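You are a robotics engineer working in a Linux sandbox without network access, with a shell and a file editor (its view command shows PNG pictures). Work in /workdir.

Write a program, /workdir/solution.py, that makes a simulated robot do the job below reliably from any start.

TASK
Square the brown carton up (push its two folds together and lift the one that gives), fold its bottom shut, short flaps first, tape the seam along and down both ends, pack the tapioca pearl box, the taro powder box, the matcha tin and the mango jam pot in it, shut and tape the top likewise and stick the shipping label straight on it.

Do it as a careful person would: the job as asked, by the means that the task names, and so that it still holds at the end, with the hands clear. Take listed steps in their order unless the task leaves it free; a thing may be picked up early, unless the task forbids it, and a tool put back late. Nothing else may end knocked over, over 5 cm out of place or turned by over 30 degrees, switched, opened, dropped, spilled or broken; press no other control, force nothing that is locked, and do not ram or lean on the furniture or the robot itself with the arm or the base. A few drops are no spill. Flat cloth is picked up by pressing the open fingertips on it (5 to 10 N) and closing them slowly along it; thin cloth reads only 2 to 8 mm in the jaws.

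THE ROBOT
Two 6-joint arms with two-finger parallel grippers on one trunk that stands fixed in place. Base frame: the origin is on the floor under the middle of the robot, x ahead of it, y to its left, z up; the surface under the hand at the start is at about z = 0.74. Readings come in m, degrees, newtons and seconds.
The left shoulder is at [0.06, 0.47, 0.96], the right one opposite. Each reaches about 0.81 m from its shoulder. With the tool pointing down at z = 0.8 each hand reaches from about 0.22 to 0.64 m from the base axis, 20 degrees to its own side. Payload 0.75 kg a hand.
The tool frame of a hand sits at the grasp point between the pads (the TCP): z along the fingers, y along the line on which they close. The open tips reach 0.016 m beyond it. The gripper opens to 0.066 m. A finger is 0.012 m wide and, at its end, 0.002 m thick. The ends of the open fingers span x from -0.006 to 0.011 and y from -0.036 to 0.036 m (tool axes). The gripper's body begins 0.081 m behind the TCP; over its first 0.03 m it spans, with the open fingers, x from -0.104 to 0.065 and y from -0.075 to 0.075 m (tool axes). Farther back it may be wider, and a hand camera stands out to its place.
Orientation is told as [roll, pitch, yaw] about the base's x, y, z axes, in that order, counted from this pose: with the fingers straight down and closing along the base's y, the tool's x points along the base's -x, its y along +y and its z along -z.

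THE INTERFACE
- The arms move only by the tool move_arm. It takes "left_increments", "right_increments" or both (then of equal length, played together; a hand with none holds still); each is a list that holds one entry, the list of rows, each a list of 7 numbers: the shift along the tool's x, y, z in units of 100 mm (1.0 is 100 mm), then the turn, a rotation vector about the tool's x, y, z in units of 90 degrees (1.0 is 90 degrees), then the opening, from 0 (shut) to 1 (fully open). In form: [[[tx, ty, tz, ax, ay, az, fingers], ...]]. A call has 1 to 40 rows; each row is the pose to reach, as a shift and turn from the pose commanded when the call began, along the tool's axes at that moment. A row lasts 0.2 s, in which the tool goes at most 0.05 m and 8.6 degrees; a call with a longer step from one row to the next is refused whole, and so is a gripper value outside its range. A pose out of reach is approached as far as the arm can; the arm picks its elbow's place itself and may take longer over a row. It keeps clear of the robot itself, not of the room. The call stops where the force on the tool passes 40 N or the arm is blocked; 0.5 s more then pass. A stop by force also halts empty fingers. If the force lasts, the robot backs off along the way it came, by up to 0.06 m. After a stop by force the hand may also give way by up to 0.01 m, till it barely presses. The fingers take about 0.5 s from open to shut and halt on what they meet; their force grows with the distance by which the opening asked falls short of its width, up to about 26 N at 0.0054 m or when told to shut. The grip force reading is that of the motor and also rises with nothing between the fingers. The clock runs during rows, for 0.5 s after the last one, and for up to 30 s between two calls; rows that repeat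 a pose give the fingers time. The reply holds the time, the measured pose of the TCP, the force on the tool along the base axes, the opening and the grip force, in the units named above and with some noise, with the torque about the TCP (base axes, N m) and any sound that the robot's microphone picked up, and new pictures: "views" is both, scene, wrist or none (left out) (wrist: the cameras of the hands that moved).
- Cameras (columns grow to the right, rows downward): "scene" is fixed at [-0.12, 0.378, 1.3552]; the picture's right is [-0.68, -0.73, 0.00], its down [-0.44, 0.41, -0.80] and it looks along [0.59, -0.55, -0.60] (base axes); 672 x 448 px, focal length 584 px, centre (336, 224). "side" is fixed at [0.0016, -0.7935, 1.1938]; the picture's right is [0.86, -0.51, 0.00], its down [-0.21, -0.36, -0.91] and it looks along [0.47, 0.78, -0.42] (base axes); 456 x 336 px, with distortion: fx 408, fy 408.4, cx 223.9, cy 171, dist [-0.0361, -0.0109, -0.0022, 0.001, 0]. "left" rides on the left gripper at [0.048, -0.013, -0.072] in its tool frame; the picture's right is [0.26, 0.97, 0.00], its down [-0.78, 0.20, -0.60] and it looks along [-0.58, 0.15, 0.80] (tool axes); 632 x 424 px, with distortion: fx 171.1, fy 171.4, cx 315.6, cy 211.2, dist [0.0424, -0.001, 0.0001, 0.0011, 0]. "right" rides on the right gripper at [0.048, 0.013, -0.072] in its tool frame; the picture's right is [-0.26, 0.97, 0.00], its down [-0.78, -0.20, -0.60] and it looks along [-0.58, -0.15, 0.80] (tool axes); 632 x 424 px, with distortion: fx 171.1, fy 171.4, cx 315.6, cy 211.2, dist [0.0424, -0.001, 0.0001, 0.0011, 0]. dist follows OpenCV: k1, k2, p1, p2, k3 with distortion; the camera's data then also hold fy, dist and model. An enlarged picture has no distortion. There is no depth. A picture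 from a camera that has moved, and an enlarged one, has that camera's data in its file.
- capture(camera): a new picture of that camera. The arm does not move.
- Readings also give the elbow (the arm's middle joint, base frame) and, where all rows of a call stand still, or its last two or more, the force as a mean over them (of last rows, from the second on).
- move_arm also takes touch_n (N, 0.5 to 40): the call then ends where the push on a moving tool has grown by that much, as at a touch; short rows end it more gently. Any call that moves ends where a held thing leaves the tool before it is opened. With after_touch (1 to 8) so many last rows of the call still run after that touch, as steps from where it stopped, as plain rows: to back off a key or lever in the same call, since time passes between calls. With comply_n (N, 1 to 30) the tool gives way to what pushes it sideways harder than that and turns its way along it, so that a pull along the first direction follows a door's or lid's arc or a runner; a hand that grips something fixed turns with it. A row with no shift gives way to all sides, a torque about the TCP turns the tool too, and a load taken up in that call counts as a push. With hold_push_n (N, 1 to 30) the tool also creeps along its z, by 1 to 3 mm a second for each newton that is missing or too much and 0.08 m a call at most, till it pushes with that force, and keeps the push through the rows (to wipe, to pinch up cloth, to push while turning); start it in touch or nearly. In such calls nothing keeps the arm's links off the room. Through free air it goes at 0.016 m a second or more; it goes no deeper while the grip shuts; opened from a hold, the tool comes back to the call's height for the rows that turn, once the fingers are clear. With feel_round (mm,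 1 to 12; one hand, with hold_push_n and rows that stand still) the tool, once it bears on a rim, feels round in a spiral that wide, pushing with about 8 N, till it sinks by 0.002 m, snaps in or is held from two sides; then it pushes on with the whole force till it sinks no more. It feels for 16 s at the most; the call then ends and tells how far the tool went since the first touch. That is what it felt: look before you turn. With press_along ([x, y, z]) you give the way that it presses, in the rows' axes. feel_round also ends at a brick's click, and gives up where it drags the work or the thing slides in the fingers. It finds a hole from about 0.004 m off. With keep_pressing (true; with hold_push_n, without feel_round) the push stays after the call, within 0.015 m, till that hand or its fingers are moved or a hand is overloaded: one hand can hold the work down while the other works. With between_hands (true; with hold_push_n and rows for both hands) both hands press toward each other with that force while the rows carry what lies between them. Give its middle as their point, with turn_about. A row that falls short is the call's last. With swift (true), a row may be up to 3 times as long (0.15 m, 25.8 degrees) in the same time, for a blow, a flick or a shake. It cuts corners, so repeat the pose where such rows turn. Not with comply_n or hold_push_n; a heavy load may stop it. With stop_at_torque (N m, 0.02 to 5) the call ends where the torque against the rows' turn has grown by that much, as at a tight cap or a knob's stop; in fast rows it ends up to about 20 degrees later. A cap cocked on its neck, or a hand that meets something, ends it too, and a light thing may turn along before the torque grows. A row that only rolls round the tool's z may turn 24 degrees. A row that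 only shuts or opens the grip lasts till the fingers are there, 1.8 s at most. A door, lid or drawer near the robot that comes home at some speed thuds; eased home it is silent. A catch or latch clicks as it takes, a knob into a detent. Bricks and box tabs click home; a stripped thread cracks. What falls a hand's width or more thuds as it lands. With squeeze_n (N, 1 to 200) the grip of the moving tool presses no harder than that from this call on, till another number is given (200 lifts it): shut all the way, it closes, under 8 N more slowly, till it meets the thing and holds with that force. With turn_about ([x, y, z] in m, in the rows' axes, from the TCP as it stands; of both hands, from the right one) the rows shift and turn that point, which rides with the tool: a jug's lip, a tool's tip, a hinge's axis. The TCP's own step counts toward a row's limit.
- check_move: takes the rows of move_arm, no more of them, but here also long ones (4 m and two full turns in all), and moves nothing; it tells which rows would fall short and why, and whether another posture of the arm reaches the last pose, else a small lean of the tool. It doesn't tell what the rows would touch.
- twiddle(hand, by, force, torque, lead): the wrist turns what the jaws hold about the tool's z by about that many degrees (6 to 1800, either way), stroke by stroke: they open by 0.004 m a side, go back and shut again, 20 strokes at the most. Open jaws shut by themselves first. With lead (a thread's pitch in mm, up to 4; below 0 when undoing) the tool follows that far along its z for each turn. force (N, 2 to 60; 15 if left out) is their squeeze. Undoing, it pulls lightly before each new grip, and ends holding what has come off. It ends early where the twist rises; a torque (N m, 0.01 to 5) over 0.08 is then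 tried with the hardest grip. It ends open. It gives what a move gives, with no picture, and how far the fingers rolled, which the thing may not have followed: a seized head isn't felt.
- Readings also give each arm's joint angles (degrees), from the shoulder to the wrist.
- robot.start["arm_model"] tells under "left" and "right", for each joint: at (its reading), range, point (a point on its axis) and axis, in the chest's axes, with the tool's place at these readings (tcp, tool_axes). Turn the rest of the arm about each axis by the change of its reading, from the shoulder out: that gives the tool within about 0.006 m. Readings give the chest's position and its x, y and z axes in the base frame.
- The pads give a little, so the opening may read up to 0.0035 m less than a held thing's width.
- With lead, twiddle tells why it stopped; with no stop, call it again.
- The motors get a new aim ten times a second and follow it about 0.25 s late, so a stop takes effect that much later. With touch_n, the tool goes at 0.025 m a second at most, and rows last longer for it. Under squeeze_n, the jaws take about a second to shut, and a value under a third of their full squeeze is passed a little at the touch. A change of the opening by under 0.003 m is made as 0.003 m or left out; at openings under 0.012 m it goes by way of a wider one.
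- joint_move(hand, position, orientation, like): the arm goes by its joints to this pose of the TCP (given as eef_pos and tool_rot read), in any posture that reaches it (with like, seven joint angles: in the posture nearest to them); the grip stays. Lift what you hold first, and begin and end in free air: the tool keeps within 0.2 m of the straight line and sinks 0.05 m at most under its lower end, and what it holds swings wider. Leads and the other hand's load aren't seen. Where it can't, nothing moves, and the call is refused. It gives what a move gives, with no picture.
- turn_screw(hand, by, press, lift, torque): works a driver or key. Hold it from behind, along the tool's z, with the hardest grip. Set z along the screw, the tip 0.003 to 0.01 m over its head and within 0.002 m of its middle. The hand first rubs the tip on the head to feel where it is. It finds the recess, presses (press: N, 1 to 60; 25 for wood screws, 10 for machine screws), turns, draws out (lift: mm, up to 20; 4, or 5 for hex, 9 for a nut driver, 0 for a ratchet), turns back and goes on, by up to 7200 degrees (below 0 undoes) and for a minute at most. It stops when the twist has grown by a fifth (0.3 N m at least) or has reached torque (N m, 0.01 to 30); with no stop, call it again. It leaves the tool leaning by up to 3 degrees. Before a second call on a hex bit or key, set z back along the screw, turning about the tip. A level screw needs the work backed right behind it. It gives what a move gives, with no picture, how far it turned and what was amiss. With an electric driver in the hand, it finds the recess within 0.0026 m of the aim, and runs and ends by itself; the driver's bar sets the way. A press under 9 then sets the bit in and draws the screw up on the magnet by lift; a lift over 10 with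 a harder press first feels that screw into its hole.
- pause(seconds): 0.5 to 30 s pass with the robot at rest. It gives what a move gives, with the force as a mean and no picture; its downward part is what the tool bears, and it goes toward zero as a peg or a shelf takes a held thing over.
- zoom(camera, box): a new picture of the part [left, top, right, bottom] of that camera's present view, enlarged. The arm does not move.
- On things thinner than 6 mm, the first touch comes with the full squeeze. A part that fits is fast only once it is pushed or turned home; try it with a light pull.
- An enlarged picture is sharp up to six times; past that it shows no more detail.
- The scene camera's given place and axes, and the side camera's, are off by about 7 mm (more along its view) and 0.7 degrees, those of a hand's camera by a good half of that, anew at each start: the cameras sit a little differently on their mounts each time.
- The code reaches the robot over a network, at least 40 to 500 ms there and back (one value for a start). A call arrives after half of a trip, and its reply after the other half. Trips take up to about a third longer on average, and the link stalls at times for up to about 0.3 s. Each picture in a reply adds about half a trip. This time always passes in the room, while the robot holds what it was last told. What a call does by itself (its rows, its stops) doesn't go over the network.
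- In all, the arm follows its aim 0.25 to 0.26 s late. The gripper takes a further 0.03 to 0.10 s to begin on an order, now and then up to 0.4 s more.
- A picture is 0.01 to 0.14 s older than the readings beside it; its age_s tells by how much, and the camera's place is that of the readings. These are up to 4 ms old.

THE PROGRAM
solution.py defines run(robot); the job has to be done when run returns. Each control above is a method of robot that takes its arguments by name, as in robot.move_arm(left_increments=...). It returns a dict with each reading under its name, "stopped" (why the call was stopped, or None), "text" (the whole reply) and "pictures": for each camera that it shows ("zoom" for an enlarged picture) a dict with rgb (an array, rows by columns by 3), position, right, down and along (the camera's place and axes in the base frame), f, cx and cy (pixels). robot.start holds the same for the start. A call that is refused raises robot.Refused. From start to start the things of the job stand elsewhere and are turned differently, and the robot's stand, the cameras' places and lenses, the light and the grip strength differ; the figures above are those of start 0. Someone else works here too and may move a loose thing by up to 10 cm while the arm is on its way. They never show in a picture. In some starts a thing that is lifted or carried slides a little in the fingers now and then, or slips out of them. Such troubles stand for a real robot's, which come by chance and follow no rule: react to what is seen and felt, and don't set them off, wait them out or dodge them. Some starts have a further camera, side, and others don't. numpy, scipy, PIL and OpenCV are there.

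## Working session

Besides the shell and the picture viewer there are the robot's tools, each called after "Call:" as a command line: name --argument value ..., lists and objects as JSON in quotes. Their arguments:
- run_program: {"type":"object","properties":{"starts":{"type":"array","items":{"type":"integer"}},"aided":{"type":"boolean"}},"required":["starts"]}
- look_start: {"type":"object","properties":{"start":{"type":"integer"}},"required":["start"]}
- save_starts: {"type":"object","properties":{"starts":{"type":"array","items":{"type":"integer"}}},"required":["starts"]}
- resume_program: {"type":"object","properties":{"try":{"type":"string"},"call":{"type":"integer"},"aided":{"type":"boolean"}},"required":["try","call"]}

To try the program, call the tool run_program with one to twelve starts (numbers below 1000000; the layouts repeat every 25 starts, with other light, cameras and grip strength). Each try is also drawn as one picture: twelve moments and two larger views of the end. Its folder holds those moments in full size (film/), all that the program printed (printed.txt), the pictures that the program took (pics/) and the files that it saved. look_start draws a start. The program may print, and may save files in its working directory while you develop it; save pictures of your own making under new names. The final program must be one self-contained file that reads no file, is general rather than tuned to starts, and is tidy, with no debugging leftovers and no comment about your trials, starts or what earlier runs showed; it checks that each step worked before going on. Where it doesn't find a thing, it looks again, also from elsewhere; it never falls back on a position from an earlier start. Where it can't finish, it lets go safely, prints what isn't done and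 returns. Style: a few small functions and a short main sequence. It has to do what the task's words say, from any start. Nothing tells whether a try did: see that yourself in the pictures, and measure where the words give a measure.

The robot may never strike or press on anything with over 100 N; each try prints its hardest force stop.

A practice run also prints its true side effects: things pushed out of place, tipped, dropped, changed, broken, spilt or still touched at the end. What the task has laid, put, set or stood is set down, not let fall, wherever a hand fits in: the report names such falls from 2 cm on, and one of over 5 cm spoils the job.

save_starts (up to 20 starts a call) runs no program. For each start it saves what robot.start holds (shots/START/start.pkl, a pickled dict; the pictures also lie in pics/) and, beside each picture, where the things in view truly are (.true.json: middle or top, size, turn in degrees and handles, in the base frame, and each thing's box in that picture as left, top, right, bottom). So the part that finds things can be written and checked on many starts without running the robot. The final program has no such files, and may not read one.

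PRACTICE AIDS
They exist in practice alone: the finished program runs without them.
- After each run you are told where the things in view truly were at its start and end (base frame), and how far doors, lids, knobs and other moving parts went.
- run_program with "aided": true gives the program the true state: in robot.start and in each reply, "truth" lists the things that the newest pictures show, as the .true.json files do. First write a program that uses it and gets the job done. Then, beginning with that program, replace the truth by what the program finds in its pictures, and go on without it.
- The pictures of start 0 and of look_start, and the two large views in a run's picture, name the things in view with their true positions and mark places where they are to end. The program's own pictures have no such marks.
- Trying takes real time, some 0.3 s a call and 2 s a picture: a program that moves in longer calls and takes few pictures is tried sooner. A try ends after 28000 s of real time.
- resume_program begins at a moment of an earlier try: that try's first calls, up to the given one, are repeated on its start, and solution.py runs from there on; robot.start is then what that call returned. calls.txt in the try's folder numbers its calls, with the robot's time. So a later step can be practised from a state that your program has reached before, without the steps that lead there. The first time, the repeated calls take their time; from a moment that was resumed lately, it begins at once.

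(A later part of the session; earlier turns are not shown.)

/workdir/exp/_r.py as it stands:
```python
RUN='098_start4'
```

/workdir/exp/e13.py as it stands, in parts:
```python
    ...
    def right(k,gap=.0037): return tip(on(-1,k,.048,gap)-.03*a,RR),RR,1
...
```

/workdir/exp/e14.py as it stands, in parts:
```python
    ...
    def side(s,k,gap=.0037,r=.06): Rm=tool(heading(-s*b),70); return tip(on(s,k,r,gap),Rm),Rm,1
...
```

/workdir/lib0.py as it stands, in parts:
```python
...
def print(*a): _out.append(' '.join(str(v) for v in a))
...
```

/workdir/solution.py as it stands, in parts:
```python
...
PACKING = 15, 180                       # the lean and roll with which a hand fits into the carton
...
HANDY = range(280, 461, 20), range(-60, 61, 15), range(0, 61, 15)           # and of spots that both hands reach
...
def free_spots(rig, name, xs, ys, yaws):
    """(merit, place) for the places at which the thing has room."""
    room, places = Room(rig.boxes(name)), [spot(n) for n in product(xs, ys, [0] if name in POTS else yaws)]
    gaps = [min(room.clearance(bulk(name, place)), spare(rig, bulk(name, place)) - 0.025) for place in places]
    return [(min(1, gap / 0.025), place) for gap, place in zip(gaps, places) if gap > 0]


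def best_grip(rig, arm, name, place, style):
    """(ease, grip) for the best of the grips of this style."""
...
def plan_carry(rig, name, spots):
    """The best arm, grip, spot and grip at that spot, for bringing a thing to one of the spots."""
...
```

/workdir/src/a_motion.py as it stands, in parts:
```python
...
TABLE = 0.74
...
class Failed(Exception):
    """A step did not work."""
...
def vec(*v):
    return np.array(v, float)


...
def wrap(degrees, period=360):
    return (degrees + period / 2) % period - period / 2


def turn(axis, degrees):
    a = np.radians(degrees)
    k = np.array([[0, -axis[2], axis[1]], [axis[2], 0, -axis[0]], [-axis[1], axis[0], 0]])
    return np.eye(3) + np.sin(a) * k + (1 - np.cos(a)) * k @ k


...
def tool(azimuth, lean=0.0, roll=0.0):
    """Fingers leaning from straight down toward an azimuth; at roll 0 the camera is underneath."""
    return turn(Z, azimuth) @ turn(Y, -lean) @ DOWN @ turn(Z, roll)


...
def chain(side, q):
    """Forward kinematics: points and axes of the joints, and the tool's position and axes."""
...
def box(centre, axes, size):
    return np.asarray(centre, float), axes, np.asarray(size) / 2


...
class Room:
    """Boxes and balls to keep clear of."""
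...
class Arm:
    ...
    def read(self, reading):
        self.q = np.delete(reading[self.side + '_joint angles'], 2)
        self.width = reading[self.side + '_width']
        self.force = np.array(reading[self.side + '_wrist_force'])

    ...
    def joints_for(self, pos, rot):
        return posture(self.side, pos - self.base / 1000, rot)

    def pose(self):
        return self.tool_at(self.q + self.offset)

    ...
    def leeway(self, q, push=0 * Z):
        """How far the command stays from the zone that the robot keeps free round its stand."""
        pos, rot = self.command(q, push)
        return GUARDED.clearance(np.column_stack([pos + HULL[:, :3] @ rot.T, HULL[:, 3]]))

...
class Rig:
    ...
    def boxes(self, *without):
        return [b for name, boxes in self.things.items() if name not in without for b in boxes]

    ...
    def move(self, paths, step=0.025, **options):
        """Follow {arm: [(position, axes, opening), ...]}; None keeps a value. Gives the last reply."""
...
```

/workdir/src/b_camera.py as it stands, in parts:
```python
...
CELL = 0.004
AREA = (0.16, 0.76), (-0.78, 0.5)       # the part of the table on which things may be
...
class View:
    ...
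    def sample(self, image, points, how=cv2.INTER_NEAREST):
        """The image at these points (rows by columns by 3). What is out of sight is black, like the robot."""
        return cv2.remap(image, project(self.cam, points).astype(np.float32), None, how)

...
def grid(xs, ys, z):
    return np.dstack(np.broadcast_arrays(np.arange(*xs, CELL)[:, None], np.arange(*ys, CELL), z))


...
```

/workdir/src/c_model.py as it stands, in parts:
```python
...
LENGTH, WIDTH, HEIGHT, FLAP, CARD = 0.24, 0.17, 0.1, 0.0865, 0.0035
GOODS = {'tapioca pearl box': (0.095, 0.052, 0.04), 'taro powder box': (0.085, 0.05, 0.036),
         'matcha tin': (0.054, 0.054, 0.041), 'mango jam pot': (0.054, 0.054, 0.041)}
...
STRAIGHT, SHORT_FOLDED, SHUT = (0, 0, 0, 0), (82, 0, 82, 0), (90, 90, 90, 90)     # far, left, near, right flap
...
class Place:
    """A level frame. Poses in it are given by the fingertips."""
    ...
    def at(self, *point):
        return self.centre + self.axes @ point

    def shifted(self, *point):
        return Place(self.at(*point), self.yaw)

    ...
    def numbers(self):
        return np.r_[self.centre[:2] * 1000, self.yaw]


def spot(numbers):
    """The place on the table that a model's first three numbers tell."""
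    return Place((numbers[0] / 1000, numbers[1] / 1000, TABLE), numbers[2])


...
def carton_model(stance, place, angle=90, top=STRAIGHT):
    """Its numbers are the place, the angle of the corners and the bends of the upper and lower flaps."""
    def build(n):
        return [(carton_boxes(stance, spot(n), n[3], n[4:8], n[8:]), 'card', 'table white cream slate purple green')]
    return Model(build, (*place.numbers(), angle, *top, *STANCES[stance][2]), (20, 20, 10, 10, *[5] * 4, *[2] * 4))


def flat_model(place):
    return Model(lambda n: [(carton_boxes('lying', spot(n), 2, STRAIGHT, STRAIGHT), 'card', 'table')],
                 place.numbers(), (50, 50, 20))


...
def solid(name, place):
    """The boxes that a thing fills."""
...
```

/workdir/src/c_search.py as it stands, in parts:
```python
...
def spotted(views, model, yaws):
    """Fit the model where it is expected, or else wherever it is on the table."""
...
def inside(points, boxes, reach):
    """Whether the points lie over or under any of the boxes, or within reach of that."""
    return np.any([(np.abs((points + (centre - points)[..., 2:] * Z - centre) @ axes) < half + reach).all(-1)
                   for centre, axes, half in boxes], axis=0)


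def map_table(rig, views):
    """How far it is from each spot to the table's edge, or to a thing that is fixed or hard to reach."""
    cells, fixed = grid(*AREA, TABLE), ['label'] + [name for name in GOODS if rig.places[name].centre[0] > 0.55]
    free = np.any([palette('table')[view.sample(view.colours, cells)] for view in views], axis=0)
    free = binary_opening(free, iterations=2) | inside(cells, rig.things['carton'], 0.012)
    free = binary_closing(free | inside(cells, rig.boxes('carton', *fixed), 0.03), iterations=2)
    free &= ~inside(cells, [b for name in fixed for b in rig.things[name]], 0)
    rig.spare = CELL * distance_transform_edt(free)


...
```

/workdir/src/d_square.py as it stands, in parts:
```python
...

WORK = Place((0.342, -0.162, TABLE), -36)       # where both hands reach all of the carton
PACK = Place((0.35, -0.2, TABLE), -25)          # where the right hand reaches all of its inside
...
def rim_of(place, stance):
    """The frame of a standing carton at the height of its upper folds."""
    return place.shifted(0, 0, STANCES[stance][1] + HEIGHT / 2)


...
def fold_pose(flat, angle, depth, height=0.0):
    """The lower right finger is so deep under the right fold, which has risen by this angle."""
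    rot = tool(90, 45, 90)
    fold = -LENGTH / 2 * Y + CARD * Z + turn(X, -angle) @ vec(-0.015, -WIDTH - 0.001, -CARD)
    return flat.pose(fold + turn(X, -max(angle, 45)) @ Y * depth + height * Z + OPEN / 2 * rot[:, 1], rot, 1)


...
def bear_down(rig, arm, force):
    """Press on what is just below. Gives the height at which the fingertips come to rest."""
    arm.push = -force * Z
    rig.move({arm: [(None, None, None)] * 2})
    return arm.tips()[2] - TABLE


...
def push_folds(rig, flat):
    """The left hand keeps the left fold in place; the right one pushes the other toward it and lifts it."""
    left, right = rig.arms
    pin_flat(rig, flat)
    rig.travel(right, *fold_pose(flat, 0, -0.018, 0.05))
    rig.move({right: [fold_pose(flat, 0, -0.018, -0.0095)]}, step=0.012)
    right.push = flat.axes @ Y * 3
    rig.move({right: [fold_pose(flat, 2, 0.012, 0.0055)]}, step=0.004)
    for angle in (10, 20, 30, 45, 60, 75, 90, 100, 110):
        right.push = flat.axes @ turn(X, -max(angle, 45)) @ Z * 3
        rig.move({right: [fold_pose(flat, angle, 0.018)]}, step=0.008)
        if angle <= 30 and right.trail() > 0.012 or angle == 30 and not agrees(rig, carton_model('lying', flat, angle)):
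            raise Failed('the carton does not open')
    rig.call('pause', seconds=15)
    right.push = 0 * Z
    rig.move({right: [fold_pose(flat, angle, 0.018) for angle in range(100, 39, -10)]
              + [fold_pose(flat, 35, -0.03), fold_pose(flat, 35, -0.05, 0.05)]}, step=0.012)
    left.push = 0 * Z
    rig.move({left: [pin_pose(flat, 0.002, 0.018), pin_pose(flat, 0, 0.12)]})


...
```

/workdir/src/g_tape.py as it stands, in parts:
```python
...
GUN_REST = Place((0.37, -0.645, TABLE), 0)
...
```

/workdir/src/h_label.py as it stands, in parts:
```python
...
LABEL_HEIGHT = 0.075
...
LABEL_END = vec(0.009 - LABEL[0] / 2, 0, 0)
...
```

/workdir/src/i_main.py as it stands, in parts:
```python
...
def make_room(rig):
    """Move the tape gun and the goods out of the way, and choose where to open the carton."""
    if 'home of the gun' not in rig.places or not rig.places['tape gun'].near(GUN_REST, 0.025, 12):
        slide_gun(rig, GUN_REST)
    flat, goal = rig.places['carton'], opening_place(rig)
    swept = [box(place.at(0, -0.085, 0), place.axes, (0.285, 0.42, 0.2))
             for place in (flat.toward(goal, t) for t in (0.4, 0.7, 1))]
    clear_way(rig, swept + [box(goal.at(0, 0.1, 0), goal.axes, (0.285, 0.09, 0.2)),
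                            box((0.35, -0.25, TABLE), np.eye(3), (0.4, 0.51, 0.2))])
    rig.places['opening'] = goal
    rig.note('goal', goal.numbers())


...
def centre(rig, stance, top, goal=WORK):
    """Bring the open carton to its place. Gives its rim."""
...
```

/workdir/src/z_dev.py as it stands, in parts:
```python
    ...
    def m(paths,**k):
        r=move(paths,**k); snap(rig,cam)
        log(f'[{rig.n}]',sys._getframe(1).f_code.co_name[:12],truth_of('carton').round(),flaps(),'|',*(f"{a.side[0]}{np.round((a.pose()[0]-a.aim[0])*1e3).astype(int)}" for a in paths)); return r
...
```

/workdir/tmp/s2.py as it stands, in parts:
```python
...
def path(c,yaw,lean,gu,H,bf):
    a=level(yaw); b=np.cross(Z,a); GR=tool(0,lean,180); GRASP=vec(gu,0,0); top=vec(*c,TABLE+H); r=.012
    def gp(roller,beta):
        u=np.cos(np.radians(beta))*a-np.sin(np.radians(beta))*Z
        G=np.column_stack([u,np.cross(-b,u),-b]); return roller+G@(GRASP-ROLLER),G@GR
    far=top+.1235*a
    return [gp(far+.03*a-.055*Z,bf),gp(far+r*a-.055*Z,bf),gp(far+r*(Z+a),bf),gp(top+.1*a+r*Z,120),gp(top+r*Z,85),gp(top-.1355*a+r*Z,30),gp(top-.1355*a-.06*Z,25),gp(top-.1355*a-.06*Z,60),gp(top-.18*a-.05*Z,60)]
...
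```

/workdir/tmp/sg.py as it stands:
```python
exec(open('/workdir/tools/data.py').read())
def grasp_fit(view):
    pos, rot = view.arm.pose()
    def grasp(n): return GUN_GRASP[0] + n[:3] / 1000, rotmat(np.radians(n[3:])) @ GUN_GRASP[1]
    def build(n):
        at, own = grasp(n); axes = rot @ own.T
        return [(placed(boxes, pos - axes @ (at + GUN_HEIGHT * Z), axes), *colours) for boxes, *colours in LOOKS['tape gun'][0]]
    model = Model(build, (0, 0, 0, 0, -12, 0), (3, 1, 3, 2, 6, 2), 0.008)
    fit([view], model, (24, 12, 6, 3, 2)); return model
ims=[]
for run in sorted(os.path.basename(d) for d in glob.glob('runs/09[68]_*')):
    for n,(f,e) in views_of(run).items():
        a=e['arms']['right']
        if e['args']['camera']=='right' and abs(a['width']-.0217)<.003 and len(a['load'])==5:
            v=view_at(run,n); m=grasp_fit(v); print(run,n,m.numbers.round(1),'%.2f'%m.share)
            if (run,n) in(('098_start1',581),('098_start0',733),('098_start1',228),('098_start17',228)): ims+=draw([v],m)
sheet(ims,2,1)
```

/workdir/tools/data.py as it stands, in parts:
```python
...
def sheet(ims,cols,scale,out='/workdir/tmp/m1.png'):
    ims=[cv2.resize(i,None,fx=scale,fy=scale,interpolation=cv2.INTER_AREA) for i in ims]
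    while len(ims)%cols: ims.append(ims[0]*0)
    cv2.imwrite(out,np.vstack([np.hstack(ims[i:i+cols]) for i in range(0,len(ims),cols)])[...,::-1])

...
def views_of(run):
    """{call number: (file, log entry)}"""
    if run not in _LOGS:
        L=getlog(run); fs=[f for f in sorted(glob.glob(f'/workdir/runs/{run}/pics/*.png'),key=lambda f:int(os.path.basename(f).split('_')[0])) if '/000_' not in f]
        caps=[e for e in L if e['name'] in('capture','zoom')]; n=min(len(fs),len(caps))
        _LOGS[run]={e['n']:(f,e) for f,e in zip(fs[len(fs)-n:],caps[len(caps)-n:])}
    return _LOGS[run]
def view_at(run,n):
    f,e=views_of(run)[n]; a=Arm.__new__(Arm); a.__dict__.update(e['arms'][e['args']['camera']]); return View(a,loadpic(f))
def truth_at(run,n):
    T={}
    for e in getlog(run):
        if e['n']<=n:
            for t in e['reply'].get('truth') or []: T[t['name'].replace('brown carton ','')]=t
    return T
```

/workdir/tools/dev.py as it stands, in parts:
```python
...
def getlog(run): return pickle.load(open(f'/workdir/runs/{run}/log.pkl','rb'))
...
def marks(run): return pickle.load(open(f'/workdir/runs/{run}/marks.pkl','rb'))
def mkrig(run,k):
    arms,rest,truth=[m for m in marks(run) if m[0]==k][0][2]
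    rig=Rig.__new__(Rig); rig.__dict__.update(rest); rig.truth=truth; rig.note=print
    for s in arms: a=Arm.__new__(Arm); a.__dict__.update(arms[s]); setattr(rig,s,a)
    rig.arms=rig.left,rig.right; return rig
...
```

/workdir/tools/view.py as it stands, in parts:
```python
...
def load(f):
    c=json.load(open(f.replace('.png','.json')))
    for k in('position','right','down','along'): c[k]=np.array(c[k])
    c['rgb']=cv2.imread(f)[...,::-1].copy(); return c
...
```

View /workdir/tmp/m1.png

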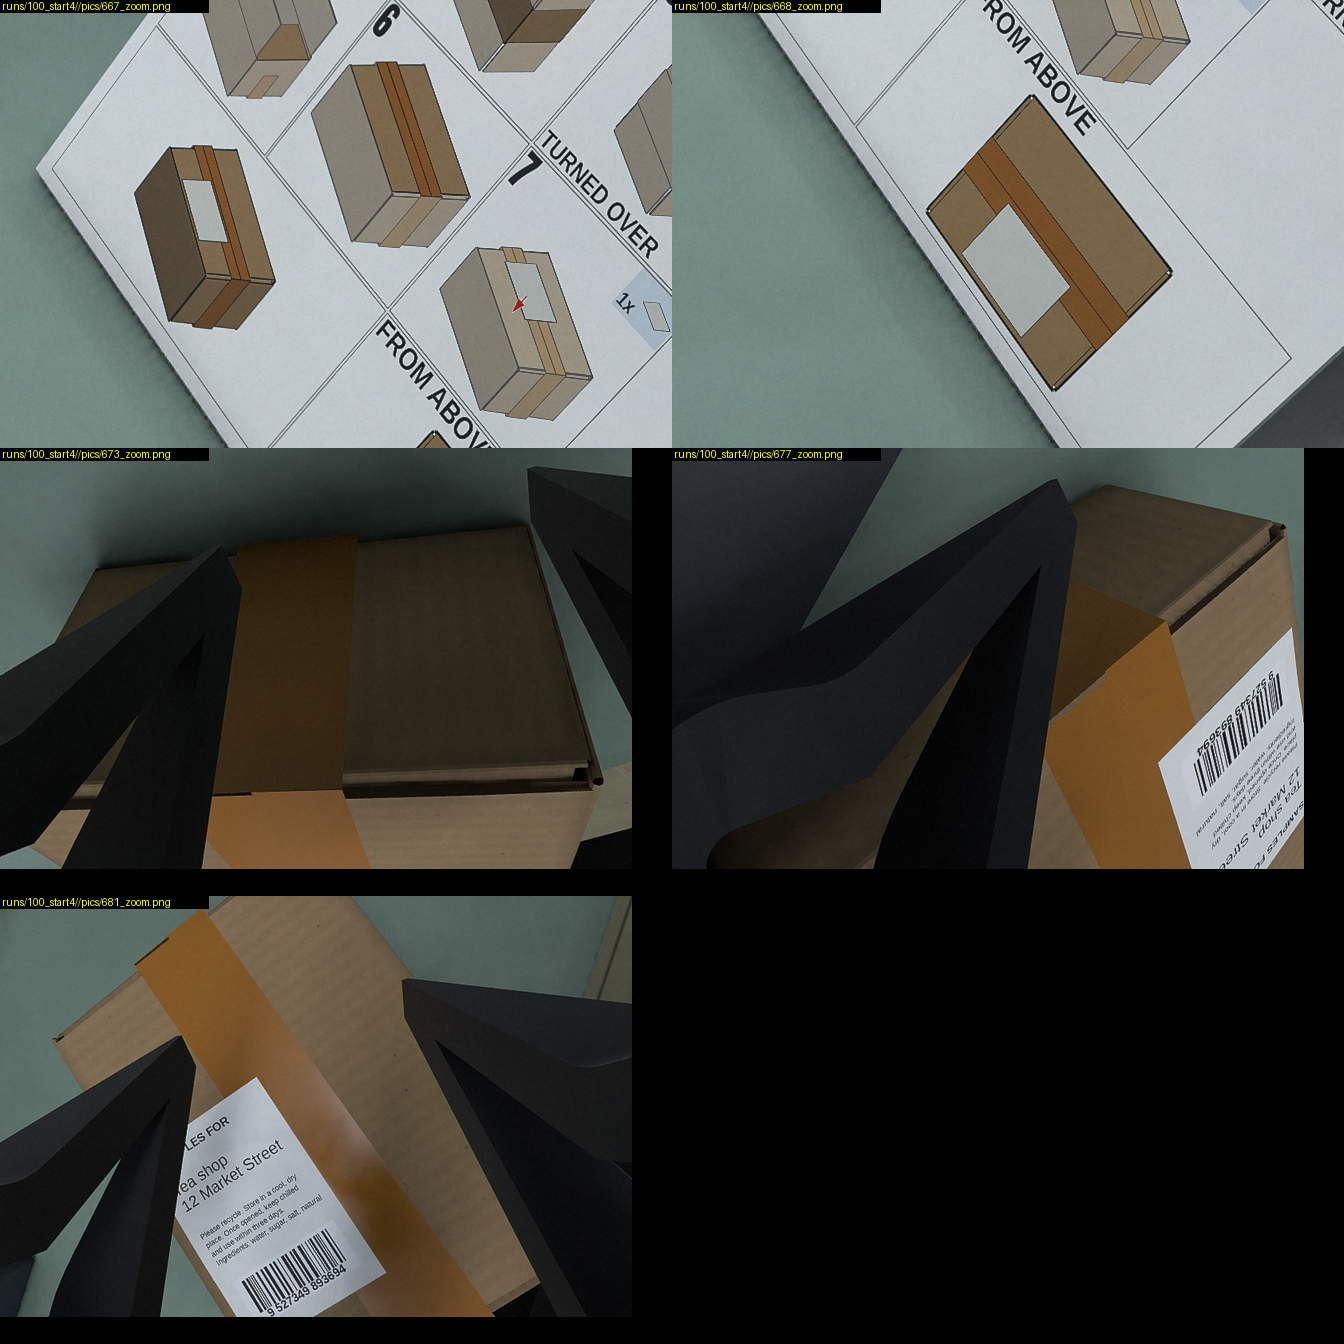

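```bash
cd /workdir; cat > tmp/lb.py <<'E'
exec(open('/workdir/tools/dev.py').read())
rig=mkrig('098_start1',14); L=rig.left
def truth(s): return {t['name']:t for f in glob.glob(f'/workdir/shots/{s}/pics/*.true.json') for t in (lambda j:j['things'] if isinstance(j,dict) else j)(json.load(open(f)))}
top=rim_of(Place((.338,-.162,TABLE),-36),'upright').shifted(0,0,CARD)
c=carton_model('upright',Place((.338,-.162,TABLE),-36),top=SHUT); room=Room(c.build(c.numbers)[0][0])
AZ=(-30,-15,0,15,30)
print('lay')
for dx in(-.02,0):
  for az in AZ:
    P=[top.pose(vec(dx,.041,0)+LABEL_END+o,tool(az,66,90)) for o in(vec(.02,0,.1),vec(0,0,.005),vec(-.03,0,.01),vec(-.06,0,.06))]
    Q=[L.joints_for(*p[:2]) for p in P]; print(dx,az,'m',round(min(map(margin,Q))),'lw',round(1e3*min(L.leeway(q) for q in Q)),Q[1].round())
for s in range(25):
    t=truth(s)['shipping label']; lab=Place((*t['centre'][:2],TABLE+LABEL_HEIGHT),t['yaw']+90); out=[]
    for az in AZ:
        P=[lab.pose(LABEL_END+o,tool(az,72,90)) for o in(vec(-.045,0,.015),vec(0,0,.002),vec(-.07,0,.04),vec(-.1,0,.13))]
        Q=[L.joints_for(*p[:2]) for p in P]; out.append(round(min(map(margin,Q))))
        if az==0: q0=Q[0].round()
    print(s,lab.numbers(),out,q0)
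E
python3 tmp/lb.py
```

```text
lay
-0.02 -30 m -5 lw 52 [  66.   36.  105. -180.   26.   90.]
-0.02 -15 m 15 lw 34 [  73.   37.  102. -137.   30.   61.]
-0.02 0 m 30 lw 20 [  79.   40.   94. -107.   40.   42.]
-0.02 15 m 24 lw 13 [ 82.  46.  82. -86.  53.  31.]
-0.02 30 m 15 lw 12 [ 84.  55.  64. -73.  69.  23.]
0 -30 m -4 lw 67 [ 65.  38. 100. 177.  24.  92.]
0 -15 m 13 lw 48 [  71.   39.   98. -137.   28.   59.]
0 0 m 28 lw 32 [  77.   42.   90. -105.   38.   39.]
0 15 m 22 lw 23 [ 81.  48.  77. -86.  52.  28.]
0 30 m 12 lw 20 [ 83.  58.  58. -73.  69.  20.]
0 [625. 129.  19.] [22, 17, 9, -5, -16] [ 57.  56.  70. -83.  68.  33.]
1 [590. 153. -33.] [26, 29, 0, 20, 27] [ 29.  34. 126. 175.  51.  92.]
2 [582. 110. -18.] [15, 1, 27, 24, 19] [  48.   37.  117. -141.   50.   73.]
3 [605. 140.   0.] [3, 27, 23, 17, 9] [  53.   42.  104. -111.   55.   56.]
4 [555.  90.   0.] [17, 26, 22, 15, 6] [  62.   44.  100. -101.   59.   52.]
5 [547. 207.   7.] [11, 33, 29, 25, 18] [  57.   36.  118. -106.   63.   64.]
6 [666. 119. -22.] [20, 7, 16, 19, 14] [  36.   41.  105. -159.   40.   78.]
7 [603.  41. -19.] [11, 9, 21, 16, 8] [  52.   43.  101. -132.   44.   63.]
8 [601.  72.  21.] [18, 11, -1, -16, -15] [ 62.  67.  48. -76.  77.  23.]
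9 [555. 140.   0.] [8, 30, 26, 21, 14] [  59.   39.  111. -108.   59.   60.]
10 [653. 184.  -5.] [5, 11, 24, 20, 13] [  41.   40.  108. -131.   48.   65.]
11 [577. 166.  10.] [22, 28, 23, 17, 8] [ 58.  43. 102. -97.  63.  53.]
12 [605.  40.   0.] [21, 18, 12, 2, -16] [ 60.  52.  80. -96.  56.  39.]
13 [540. 155. -13.] [4, 9, 32, 29, 24] [  52.   33.  127. -134.   58.   75.]
14 [548. 142.  -3.] [2, 31, 28, 23, 17] [  58.   37.  115. -113.   59.   64.]
15 [576.  63.  10.] [23, 19, 11, -1, -16] [ 64.  54.  75. -85.  66.  36.]
16 [605. 140.   0.] [3, 27, 23, 17, 9] [  53.   42.  104. -111.   55.   56.]
17 [651. 131.  24.] [18, 12, 1, -16, -15] [ 55.  64.  53. -79.  72.  24.]
18 [602.  49.  16.] [17, 11, 0, -16, -15] [ 63.  65.  51. -78.  72.  23.]
19 [605. 140.   0.] [3, 27, 23, 17, 9] [  53.   42.  104. -111.   55.   56.]
20 [656. 104.  10.] [20, 16, 9, -5, -16] [ 54.  56.  72. -91.  59.  34.]
21 [605. 190.   0.] [-4, 24, 27, 22, 15] [  48.   38.  113. -120.   55.   64.]
22 [596.  35. -17.] [2, 16, 20, 15, 6] [  54.   44.   99. -126.   45.   59.]
23 [619. 131.  24.] [21, 15, 6, -16, -15] [ 58.  60.  62. -79.  74.  29.]
24 [605.  40.   0.] [21, 18, 12, 2, -16] [ 60.  52.  80. -96.  56.  39.]
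```

```bash
cd /workdir && python3 - <<'E'
p='src/c_search.py'; s=open(p).read()
s=s.replace('''    """How far it is from each spot to the table's edge, or to a thing that is fixed or hard to reach."""
    cells, fixed = grid(*AREA, TABLE), ['label'] + [name for name in GOODS if rig.places[name].centre[0] > 0.55]
''','''    """How far it is from each spot to the table's edge or to a thing that stays where it is."""
    cells = grid(*AREA, TABLE)
''')
s=s.replace("rig.boxes('carton', *fixed)","rig.boxes('carton', 'label')")
s=s.replace("~inside(cells, [b for name in fixed for b in rig.things[name]], 0)","~inside(cells, rig.things['label'], 0)")
open(p,'w').write(s)
p='src/i_main.py'; s=open(p).read()
s=s.replace("box((0.35, -0.25, TABLE), np.eye(3), (0.4, 0.51, 0.2))","box((0.45, -0.25, TABLE), np.eye(3), (0.6, 0.51, 0.2))")
open(p,'w').write(s)
p='src/d_square.py'; s=open(p).read()
s=s.replace("WORK = Place((0.342, -0.162, TABLE), -36) ","WORK = Place((0.34, -0.162, TABLE), -38)  ")
s=s.replace('''    right.push = flat.axes @ Y * 3
    rig.move({right: [fold_pose(flat, 2, 0.012, 0.0055)]}, step=0.004)
''','''    skim = bear_down(rig, right, 5) - right.width / 2 * np.sqrt(0.5) + 0.001    # a finger on the table would jam
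    right.push = flat.axes @ Y * 3
    rig.move({right: [fold_pose(flat, 0, -0.018, skim - 0.0095), fold_pose(flat, 2, 0.012, skim + 0.0055)]}, step=0.004)
''')
open(p,'w').write(s)
E
cat > tmp/g5.py <<'E'
exec(open('/workdir/tools/dev.py').read())
import time,copy
from multiprocessing import Pool
base=mkrig('098_start4',1)
def truth(s): return {t['name']:t for f in glob.glob(f'/workdir/shots/{s}/pics/*.true.json') for t in (lambda j:j['things'] if isinstance(j,dict) else j)(json.load(open(f)))}
def one(s):
    global shift
    rig=copy.deepcopy(base); rig.note=lambda*a:0; T=truth(s); rig.things={}; rig.places={}; out=[]
    for n in GOODS: rig.places[n]=Place((*T[n]['centre'][:2],TABLE),T[n]['yaw']); rig.things[n]=solid(n,rig.places[n])
    t=T['shipping label']; rig.things['label']=solid('label',Place((*t['centre'][:2],TABLE),t['yaw']+90))
    t=T['brown carton']; flat=rig.places['carton']=Place((*t['centre'][:2],TABLE),t['yaw']+90); m=flat_model(flat); rig.things['carton']=m.build(m.numbers)[0][0]
    cells=grid(*AREA,TABLE); near=max(.2,min(.295,min(p.centre[0] for p in rig.places.values())-.06))
    free=(cells[...,0]>near)&(cells[...,1]<.44)&(cells[...,0]<.68)&~inside(cells,rig.things['label'],0); rig.spare=CELL*distance_transform_edt(free)
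    rig.places['tape gun']=rig.places['home of the gun']=GUN_REST
    def shift(rig,name,*choices):
        plan = next(filter(None, (plan_carry(rig, name, spots) for spots in choices)), None)
        if not plan: raise Failed(name+' out of reach')
        arm,grip,place,last=plan; e=best_grip(rig,arm,name,rig.places[name],grip[1:])[0]; e2=best_grip(rig,arm,name,place,last[1:])[0]
        out.append(f'{name[:3]}{arm.side[0].upper()}{grip[3] or ""}:{min(e,e2):.1f}>({place.numbers()[0]:.0f},{place.numbers()[1]:.0f})'); rig.places[name]=place; rig.things[name]=solid(name,place)
    try:
        make_room(rig); out.append('||')
        c=carton_model('upright',PACK); rig.things['carton']=c.build(c.numbers)[0][0]
        for name in GOODS:
            packing=lambda place:best_grip(rig, rig.right, name, place, PACKING)
            if packing(rig.places[name])[0] < 0.4: shift(rig, name, [(min(merit, packing(place)[0]), place) for merit, place in free_spots(rig, name, *HANDY)])
            out.append('%.1f'%packing(rig.places[name])[0]); del rig.things[name]
    except Failed as e: out.append('FAIL '+str(e))
    return f'{s} '+' '.join(out)
with Pool(4) as P:
    for l in P.map(one,range(25)): print(l)
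E
nproc; time python3 tmp/g5.py
```

```text
2
0 || tapL:0.5>(420,-15) 0.5 tarL:0.5>(420,-15) 0.5 matL:0.7>(420,-30) 0.7 manL:0.9>(360,0) 0.8
1 || tapL:0.6>(380,0) 0.6 tarL:0.8>(320,15) 0.9 matL:1.0>(320,15) 0.9 manL:0.9>(320,15) 0.9
2 || tapL:0.9>(300,30) 0.8 tarL-21:0.4>(320,15) 0.9 matL:0.9>(320,15) 0.9 manL:1.0>(320,15) 0.9
3 || tapL:0.8>(320,15) 0.9 tarL:0.8>(320,15) 0.9 matL:1.0>(320,15) 0.9 manL:1.0>(320,15) 0.9
4 tarR21:0.0>(260,100) || tapL:0.8>(340,15) 0.8 0.5 matL:1.0>(320,15) 0.9 manL:1.0>(300,30) 0.8
5 || tapL:0.8>(320,15) 0.9 tarL:0.9>(300,30) 0.8 matL:1.0>(300,30) 0.8 manL:1.0>(300,30) 0.8
6 || tapL:0.7>(360,0) 0.7 tarL:0.8>(340,15) 0.7 matL:0.9>(360,0) 0.8 manL:0.9>(360,0) 0.8
7 tarL:0.7>(300,300) || 0.5 tarL:0.8>(320,15) 0.9 matL:1.0>(300,30) 0.8 manL:1.0>(320,15) 0.9
8 tapL:0.7>(300,180) matR:0.3>(420,100) || tapL:0.5>(420,-15) 0.5 0.5 matL:1.0>(320,15) 0.9 manL:1.0>(300,30) 0.8
9 || 0.5 tarL:0.9>(300,30) 0.8 matL:1.0>(320,15) 0.9 manL:1.0>(300,30) 0.8
10 || tapL:0.5>(360,15) 0.7 tarL:0.8>(340,15) 0.7 matL:0.8>(360,0) 0.8 manL:0.9>(360,0) 0.8
11 || tapL:0.5>(360,0) 0.8 tarL:0.7>(360,0) 0.7 matL:1.0>(320,15) 0.9 manL:1.0>(320,15) 0.9
12 tapL:1.0>(340,220) tarL13:0.5>(340,340) || tapL:0.8>(320,15) 0.9 tarL:0.8>(320,15) 0.9 matL:1.0>(320,15) 0.9 manL:1.0>(320,15) 0.9
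13 || tapL:0.7>(340,15) 0.7 tarL:0.8>(320,15) 0.9 matL:1.0>(320,15) 0.9 manL:1.0>(320,15) 0.9
14 || tapL:0.7>(340,15) 0.7 tarL:0.8>(340,15) 0.7 matL:0.8>(320,15) 0.9 manL:0.8>(320,15) 0.9
15 tarL:1.0>(340,260) matR:0.3>(420,100) || tapL:0.8>(340,15) 0.8 tarL:0.8>(320,15) 0.9 matL:1.0>(320,15) 0.9 manL:1.0>(320,15) 0.9
16 || tapL:0.9>(300,15) 0.7 tarL:0.8>(320,15) 0.9 matL:1.0>(300,30) 0.8 manL:1.0>(300,30) 0.8
17 || tapL:0.7>(360,0) 0.7 tarL13:0.5>(360,0) 0.8 matL:0.8>(360,0) 0.8 manL:0.9>(360,0) 0.8
18 matL:0.8>(340,260) tarL:0.9>(340,380) || tapL:0.8>(320,15) 0.9 tarL:0.8>(320,15) 0.9 matL:1.0>(300,30) 0.8 manL:1.0>(300,30) 0.8
19 || tapL:0.7>(340,15) 0.7 tarL:0.8>(340,15) 0.7 matL:0.8>(320,15) 0.9 manL:0.8>(320,15) 0.9
20 || tapL:0.8>(320,15) 0.9 tarL:0.9>(300,30) 0.8 matL:0.9>(320,15) 0.9 manL:1.0>(300,30) 0.8
21 || tapL:0.7>(360,0) 0.7 tarL:0.7>(360,0) 0.7 matL:0.9>(360,0) 0.8 manL:0.9>(360,0) 0.8
22 tapL:0.9>(380,300) || tapL:0.7>(360,0) 0.7 tarL:0.7>(360,0) 0.7 matL:0.9>(360,0) 0.8 manL:0.9>(360,0) 0.8
23 || tapL:0.7>(360,0) 0.7 tarL:0.7>(360,0) 0.7 matL:0.9>(360,0) 0.8 manL:0.9>(360,0) 0.8
24 tapL:0.9>(340,100) manR:0.3>(300,180) || tapL:0.7>(340,15) 0.7 tarL:0.8>(340,15) 0.7 matL:0.9>(320,15) 0.9 manL:1.0>(320,15) 0.9
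real	2m14.023s
user	4m13.069s
sys	0m0.321s
```

```bash
cd /workdir && sed -i "s/def grasp_fit(view):/def grasp_fit(view,k=0,g=-12):/; s/in LOOKS\['tape gun'\]\[0\]\]/in LOOKS['tape gun'][0][k:]]/; s/(0, 0, 0, 0, -12, 0)/(0, 0, 0, 0, g, 0)/" tmp/sg.py && sed -i "s/print(run,n,m.numbers.round(1),'%.2f'%m.share)/m2=grasp_fit(v,1,-7); rol=lambda n:(rotmat(np.radians(n[3:])).T@(ROLLER-GUN_GRASP[0]-n[:3]\/1e3)*1e3).round(); print(run,n,'%.2f'%m.share,rol(m.numbers),m2.numbers.round(1),'%.2f'%m2.share,rol(m2.numbers))/" tmp/sg.py && python3 tmp/sg.py
```

```text
096_start0 232 0.62 [190. -27. -37.] [ -5.7  -0.4  -0.8  -1.  -10.8  -1.6] 0.72 [190. -26. -37.]
096_start14 236 0.58 [186. -29. -47.] [ -4.3  -0.2   1.5  -0.7 -13.7  -0.9] 0.76 [186. -29. -48.]
096_start14 610 0.61 [188. -29. -43.] [ -5.9  -0.3  -0.   -0.9 -12.7  -1.1] 0.75 [189. -28. -44.]
096_start17 233 0.70 [187. -29. -33.] [ -2.9  -0.4  -3.3  -0.6 -10.7  -1.2] 0.74 [188. -28. -33.]
096_start5 301 0.59 [185. -29. -49.] [ -4.3  -0.2   2.   -0.1 -14.1  -0.9] 0.66 [186. -29. -50.]
096_start5 609 0.61 [185. -30. -51.] [ -5.   -0.3   3.   -0.4 -14.5  -1.2] 0.76 [186. -28. -52.]
096_start8 258 0.63 [190. -28.  -8.] [-2.5 -0.3  0.5 -0.7 -1.9 -1.4] 0.73 [190. -28.  -8.]
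098_start0 323 0.64 [187. -28. -38.] [ -2.6  -0.3  -0.2  -0.2 -11.3  -1.3] 0.65 [187. -28. -38.]
098_start0 733 0.45 [191. -28. -24.] [-5.  -0.5 -0.1 -1.3 -7.2 -1.7] 0.59 [192. -26. -26.]
098_start0 801 0.65 [189. -28. -37.] [ -5.   -0.4  -0.8  -1.3 -11.2  -1.6] 0.67 [189. -27. -38.]
098_start0 892 0.71 [190. -27. -39.] [ -5.8  -0.4  -0.7  -0.8 -11.4  -1.7] 0.76 [190. -26. -39.]
098_start1 233 0.55 [189. -33.   1.] [-5.7 -0.6  2.1 -0.1 -1.  -2.5] 0.54 [194. -23.  -6.]
098_start1 581 0.49 [189. -30.   2.] [-4.4 -0.7  0.5 -2.5 -1.7 -3.3] 0.54 [193. -21.  -9.]
098_start1 649 0.52 [190. -34.   3.] [-3.8 -0.2  1.9  1.9  2.3 -0.3] 0.49 [191. -31.   6.]
098_start17 233 0.62 [188. -29. -36.] [ -3.8  -0.5  -2.8  -0.4 -11.2  -1.4] 0.75 [189. -27. -36.]
098_start17 305 0.70 [187. -29. -37.] [ -3.6  -0.5  -1.5  -0.3 -11.6  -1.5] 0.74 [188. -27. -38.]
098_start17 381 0.69 [184. -28. -39.] [ -1.8  -0.5  -0.6  -0.8 -12.2  -1.9] 0.69 [186. -26. -41.]
098_start2 233 0.59 [187. -35.   7.] [-1.   0.   0.8  1.1  3.   0.5] 0.52 [188. -34.   9.]
098_start2 542 0.58 [187. -33.   3.] [-1.4  0.   2.9  1.2  5.9  0.9] 0.45 [188. -36.  16.]
098_start4 247 0.69 [189. -28. -38.] [ -4.3  -0.3  -2.4  -0.7 -11.6  -1.1] 0.83 [189. -28. -38.]
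098_start4 556 0.68 [190. -27. -36.] [ -5.3  -0.4  -2.6  -0.8 -11.   -1.5] 0.82 [190. -27. -36.]
098_start8 264 0.68 [189. -28. -25.] [-3.  -0.4 -1.8 -0.5 -7.9 -1.3] 0.81 [189. -28. -26.]
```

```bash
cd /workdir && cat > tools/snd.py <<'E'
exec(open('/workdir/tools/dev.py').read())
import os
for run in sorted(os.path.basename(d) for p in sys.argv[1:] for d in glob.glob('/workdir/runs/'+p)):
    line=[]
    for e in getlog(run):
        a=e['arms']['right']
        if len(a['load'])==5 and e['name']=='move_arm' and 'right_increments' in e['args']:
            h=''.join(l[7:] for l in e['reply']['text'].splitlines() if l.startswith('heard'))
            line.append(''.join(w[0] for w in h.split(', ') if w) or '.')
        elif line and not a['load']: print(run,e['n'],' '.join(line)); line=[]
E
python3 tools/snd.py '09[68]_*'
```

```text
096_start0 254 . . . r rr . . rrrr rrrrr . . r . r s . . .
096_start14 258 . . . r r . r rrrr rrrr . . r r . s . . .
096_start14 632 . . . r rr . . rrr rrrrr . . r r . s . . .
096_start17 255 . . . r r . r rrrr rrrrr . . r r . s . . .
096_start5 323 . . . r r . . rrrr rrrr . . r . . s . . .
096_start5 631 . . . r . . sr rrrr rrrrr . . r rsr . s . . .
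096_start8 280 . . . r r . . rrrr rrrrr . . r r . s . . .
098_start0 345 . . . r r . . rrr rrr . . r r . s . . .
098_start0 739 . . .
098_start0 831 . . . . . . . . r . . . s . . . . . . . . . .
098_start0 907 . . . . . . . . . . . .
098_start1 255 . . . r r . r rrrr rrrrr . . r r . s . . .
098_start1 587 . . .
098_start1 676 . . . . . . . . r r . . . . . . . . . . . . .
098_start17 244 . . . . . . .
098_start17 321 . . . . . . . . . . . . .
098_start17 387 . . .
098_start2 255 . . . r r . r rrrr rrr . . r r . s . . .
098_start2 564 . . . r r r . rrrrr rrrrr . . r rsr . s . . .
098_start4 269 . . . r r r . rrrr rrrr . . r r . s . . .
098_start4 578 . . . r r . r rrrr rrr . . r rsr . s . . .
098_start8 286 . . . r r . r rrrr rrrrr . . r r . s . . .
```

```bash
cd /workdir && cat > tools/gtrace.py <<'E'
# gtrace.py RUN first last: the roller in the carton's true frame
exec(open('/workdir/tools/data.py').read())
run=sys.argv[1]
for e in getlog(run):
    a=e['arms']['right']
    if int(sys.argv[2])<=e['n']<=int(sys.argv[3]) and e['name']=='move_arm' and 'right_increments' in e['args'] and len(a['load'])==5:
        T=truth_at(run,e['n']); f=vec(*T['brown carton']['centre']); c=(f+vec(*T['back wall']['centre']))/2; yaw=wrap(T['brown carton']['yaw']+30,180)-30
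        A=turn(Z,yaw); top=c+(.0535)*Z; p,R=chain('right',a['q']+a['offset'])[2:]; p=p+a['base']/1000
        r=p+R@a['point']; ra=a['aim'][0]+a['aim'][1]@a['point']; h=''.join(l[7:] for l in e['reply']['text'].splitlines() if l.startswith('heard'))
        print(e['n'],'roller',np.round(A.T@(r-top)*1e3).astype(int),'err',np.round(A.T@(r-ra)*1e3).astype(int),'push',np.round(A.T@a['push']).astype(int),'F',np.round(A.T@a['force']).astype(int),'w %.1f'%(a['width']*1e3),'g',e['reply']['right_grasp_force'],'C',np.round(c[:2]*1e3).astype(int),yaw,h)
E
python3 tools/gtrace.py 096_start5 302 320; echo; python3 tools/gtrace.py 096_start5 610 627; echo;  python3 tools/gtrace.py 098_start2 543 559
```

```text
302 roller [159 -10  50] err [ 0 -1 -1] push [0 0 0] F [-5 -5 -9] w 21.8 g 22.3 C [ 353 -150] -34.0 
303 roller [147 -11 -44] err [ 1 -3 -1] push [0 0 0] F [-5 -4 -5] w 21.8 g 21.8 C [ 353 -150] -34.0 
304 roller [133 -11 -46] err [ 1 -3 -4] push [-3  0  0] F [15  7 -3] w 21.8 g 22.0 C [ 353 -150] -34.0 rip
305 roller [130 -11   2] err [-2 -3  3] push [-4  0  1] F [-4 -5 -5] w 22.3 g 22.6 C [ 353 -150] -34.0 rip
306 roller [106  -8  18] err [-10   1   0] push [-2  0  1] F [ 9  5 -2] w 22.1 g 22.3 C [ 353 -150] -34.0 
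307 roller [110 -10   8] err [-4 -2 -5] push [-2  0 -6] F [7 5 2] w 21.8 g 21.9 C [ 353 -150] -34.0 
308 roller [  1 -10  11] err [-7 -1 -2] push [-1  0 -6] F [2 3 3] w 21.8 g 22.1 C [ 353 -150] -34.0 rip, rip, rip, rip
312 roller [-138   -9    0] err [-11  -1 -13] push [ 0  0 -5] F [ 4 -3 -6] w 21.6 g 21.5 C [ 354 -150] -34.0 rip, rip, rip, rip
313 roller [-145  -11    4] err [-2 -2 -5] push [ 0  0 -1] F [ 4 -4 -5] w 21.8 g 21.2 C [ 354 -150] -34.0 
314 roller [-136  -10   -9] err [-5 -2 -4] push [0 0 0] F [-7  5 -5] w 21.8 g 22.2 C [ 354 -150] -34.0 
315 roller [-125  -10   -9] err [ 4 -2 -3] push [5 0 0] F [-10   5  -5] w 23.1 g 22.3 C [ 354 -150] -34.0 rip
316 roller [-125  -10  -38] err [ 4 -1 -2] push [ 5  0 -1] F [-6  0 -2] w 23.1 g 22.0 C [ 354 -150] -34.0 
317 roller [-164   -9  -40] err [-2 -1 -4] push [0 0 0] F [-2  2 -6] w 22.9 g 22.7 C [ 354 -150] -34.0 
318 roller [-164  -10  120] err [-2 -1 -1] push [0 0 0] F [ 0  1 -6] w 22.9 g 22.0 C [ 354 -150] -34.0 snap
320 roller [168  39  60] err [-327  337  159] push [0 0 0] F [ 1  0 -2] w 21.8 g 21.6 C [ 353 -150] -34.0 

610 roller [159  -9  51] err [ 0 -1 -1] push [0 0 0] F [-5 -3 -6] w 21.8 g 21.4 C [ 346 -162] -35.0 
611 roller [147 -11 -42] err [ 1 -3  0] push [0 0 0] F [-6 -4 -4] w 21.8 g 22.0 C [ 346 -162] -35.0 
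612 roller [133 -10 -42] err [ 1 -2 -1] push [-3  0  0] F [13  5 -6] w 22.1 g 22.0 C [ 346 -162] -35.0 rip
613 roller [128 -10   1] err [-3 -2  1] push [-4  0  1] F [ 6  1 -7] w 22.5 g 22.6 C [ 346 -162] -35.0 
614 roller [105  -7  20] err [-11   1   1] push [-2  0  1] F [ 7  5 -5] w 22.1 g 21.8 C [ 346 -162] -35.0 
615 roller [111 -11   9] err [-3 -3 -5] push [-2  0 -6] F [7 4 1] w 21.8 g 22.1 C [ 346 -162] -35.0 snap, rip
616 roller [ 2 -9 13] err [-6 -2 -1] push [-1  0 -6] F [2 4 2] w 21.8 g 21.7 C [ 346 -162] -35.0 rip, rip, rip, rip
620 roller [-137   -7    3] err [-10  -1 -11] push [ 0  0 -5] F [ 3 -3 -4] w 21.6 g 21.8 C [ 346 -162] -35.0 rip, rip, rip, rip, rip
621 roller [-145   -7    7] err [-2 -1 -3] push [ 0  0 -1] F [ 4 -3 -4] w 21.8 g 22.0 C [ 346 -162] -35.0 
622 roller [-137   -8   -6] err [-5 -2 -2] push [0 0 0] F [-6  4 -6] w 21.8 g 22.2 C [ 346 -162] -35.0 
623 roller [-126   -8   -6] err [ 3 -2 -1] push [5 0 0] F [-9  4 -7] w 23.1 g 22.1 C [ 346 -162] -35.0 rip
624 roller [-126   -8  -36] err [ 3 -2 -1] push [ 5  0 -1] F [-6  0 -2] w 23.1 g 22.3 C [ 346 -162] -35.0 rip, snap, rip
625 roller [-163   -9  -38] err [-1 -3 -3] push [0 0 0] F [-1  0 -6] w 22.9 g 21.9 C [ 346 -162] -35.0 
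626 roller [-165   -5  120] err [-3  1 -2] push [0 0 0] F [-2  1 -5] w 22.9 g 22.5 C [ 346 -162] -35.0 snap

543 roller [165   3  46] err [ 0 -2 -6] push [0 0 0] F [-3 -1 -5] w 21.8 g 33.5 C [ 332 -171] -35.0 
544 roller [151   5 -45] err [-1 -1 -3] push [0 0 0] F [-5 -3 -4] w 21.8 g 33.0 C [ 332 -171] -35.0 
545 roller [144   3 -45] err [ 5 -2 -4] push [-3  0  0] F [12  3 -5] w 21.8 g 32.7 C [ 332 -171] -35.0 rip
546 roller [140   2  -4] err [ 2 -3 -4] push [-4  0  1] F [ 7  0 -8] w 22.0 g 33.4 C [ 332 -171] -35.0 rip
547 roller [109   7  20] err [-14   1   1] push [-2  0  1] F [ 4  3 -4] w 21.8 g 32.8 C [ 332 -171] -35.0 rip
548 roller [112   6  14] err [-9  1  0] push [-2  0 -6] F [5 2 2] w 21.8 g 33.2 C [ 332 -171] -35.0 
549 roller [ 8  7 15] err [-7  1  1] push [-1  0 -6] F [2 2 5] w 21.8 g 33.0 C [ 332 -171] -35.0 rip, rip, rip, rip, rip
553 roller [-122    6    8] err [-2  0 -6] push [ 0  0 -5] F [ 4 -2  1] w 21.8 g 33.4 C [ 332 -171] -35.0 rip, rip, rip, rip, rip
554 roller [-139    4    4] err [-2 -2 -6] push [ 0  0 -1] F [ 4 -3 -3] w 21.8 g 32.9 C [ 332 -171] -35.0 
555 roller [-136    5  -11] err [-11  -1  -7] push [0 0 0] F [-7  2 -6] w 21.8 g 32.9 C [ 332 -171] -35.0 
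556 roller [-128    4  -11] err [-6 -2 -6] push [5 0 0] F [-10   3  -5] w 22.7 g 32.2 C [ 332 -171] -35.0 rip
557 roller [-124    3  -40] err [-2 -3 -5] push [ 5  0 -1] F [-6  0 -2] w 23.0 g 32.9 C [ 332 -171] -35.0 rip, snap, rip
558 roller [-156    4  -39] err [-1 -2 -4] push [0 0 0] F [-1  0 -7] w 22.9 g 33.0 C [ 332 -171] -35.0 
559 roller [-157    7  118] err [-2  1 -4] push [0 0 0] F [-1  1 -6] w 22.3 g 32.7 C [ 332 -171] -35.0 snap
```

```bash
cd /workdir && cat > tmp/ends.py <<'E'
exec(open('/workdir/tools/data.py').read())
ims=[]
for run in('098_start2','098_start4','096_start5','096_start14','098_start1','098_start0'):
    M={k:n for k,n,_ in marks(run)}; V=views_of(run)
    # carton on its end: old near wall is up
    ns=[n for n in V if M[9]<n<M[10]][:2]; vs=[view_at(run,n) for n in ns]
    m=carton_model('on its end',mkrig(run,9).places['carton']); spotted(vs,m,range(-50,30,3)); pl=spot(m.numbers)
    u,v=np.meshgrid(np.arange(-.06,.06,.0005),np.arange(-.04,.04,.0005))
    P=pl.centre+np.dstack([u,v,0*u+.247])@pl.axes.T
    a=max((w.sample(w.rgb,P,cv2.INTER_CUBIC) for w in vs),key=lambda i:i.mean())
    # upright: near wall
    ns=[n for n in V if M[11]<n<M[12]][:2]; vs=[view_at(run,n) for n in ns]
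    m=carton_model('upright',mkrig(run,11).places['carton']); spotted(vs,m,range(-50,30,3)); pl=spot(m.numbers)
    best=None
    for n in [n for n in V if M[10]<n<M[11]]:
        w=view_at(run,n); d=pl.axes.T@(w.eye-pl.at(-.1235,0,.05))
        if d[0]<-.03:
            P=pl.centre+np.dstack([0*u-.1235,v,.054-u])@pl.axes.T; b=w.sample(w.rgb,P,cv2.INTER_CUBIC); sc=(b.mean(2)>25).mean()*(-d[0])/np.linalg.norm(d)**2
            if best is None or sc>best[0]: best=sc,b
    row=[]
    for b in(a,best[1] if best else a*0):
        b=np.clip(b/np.percentile(b,90)*200,0,255).astype(np.uint8)
        for mm in range(0,105,10): x=int((.06+.054-mm/1000)/.0005); b[:6 if mm%50 else 14,x]=(255,255,255)
        row.append(b)
    ims.append(np.vstack(row))
sheet(ims,3,1.6)
E
python3 tmp/ends.py
```

```text
(no output)
```

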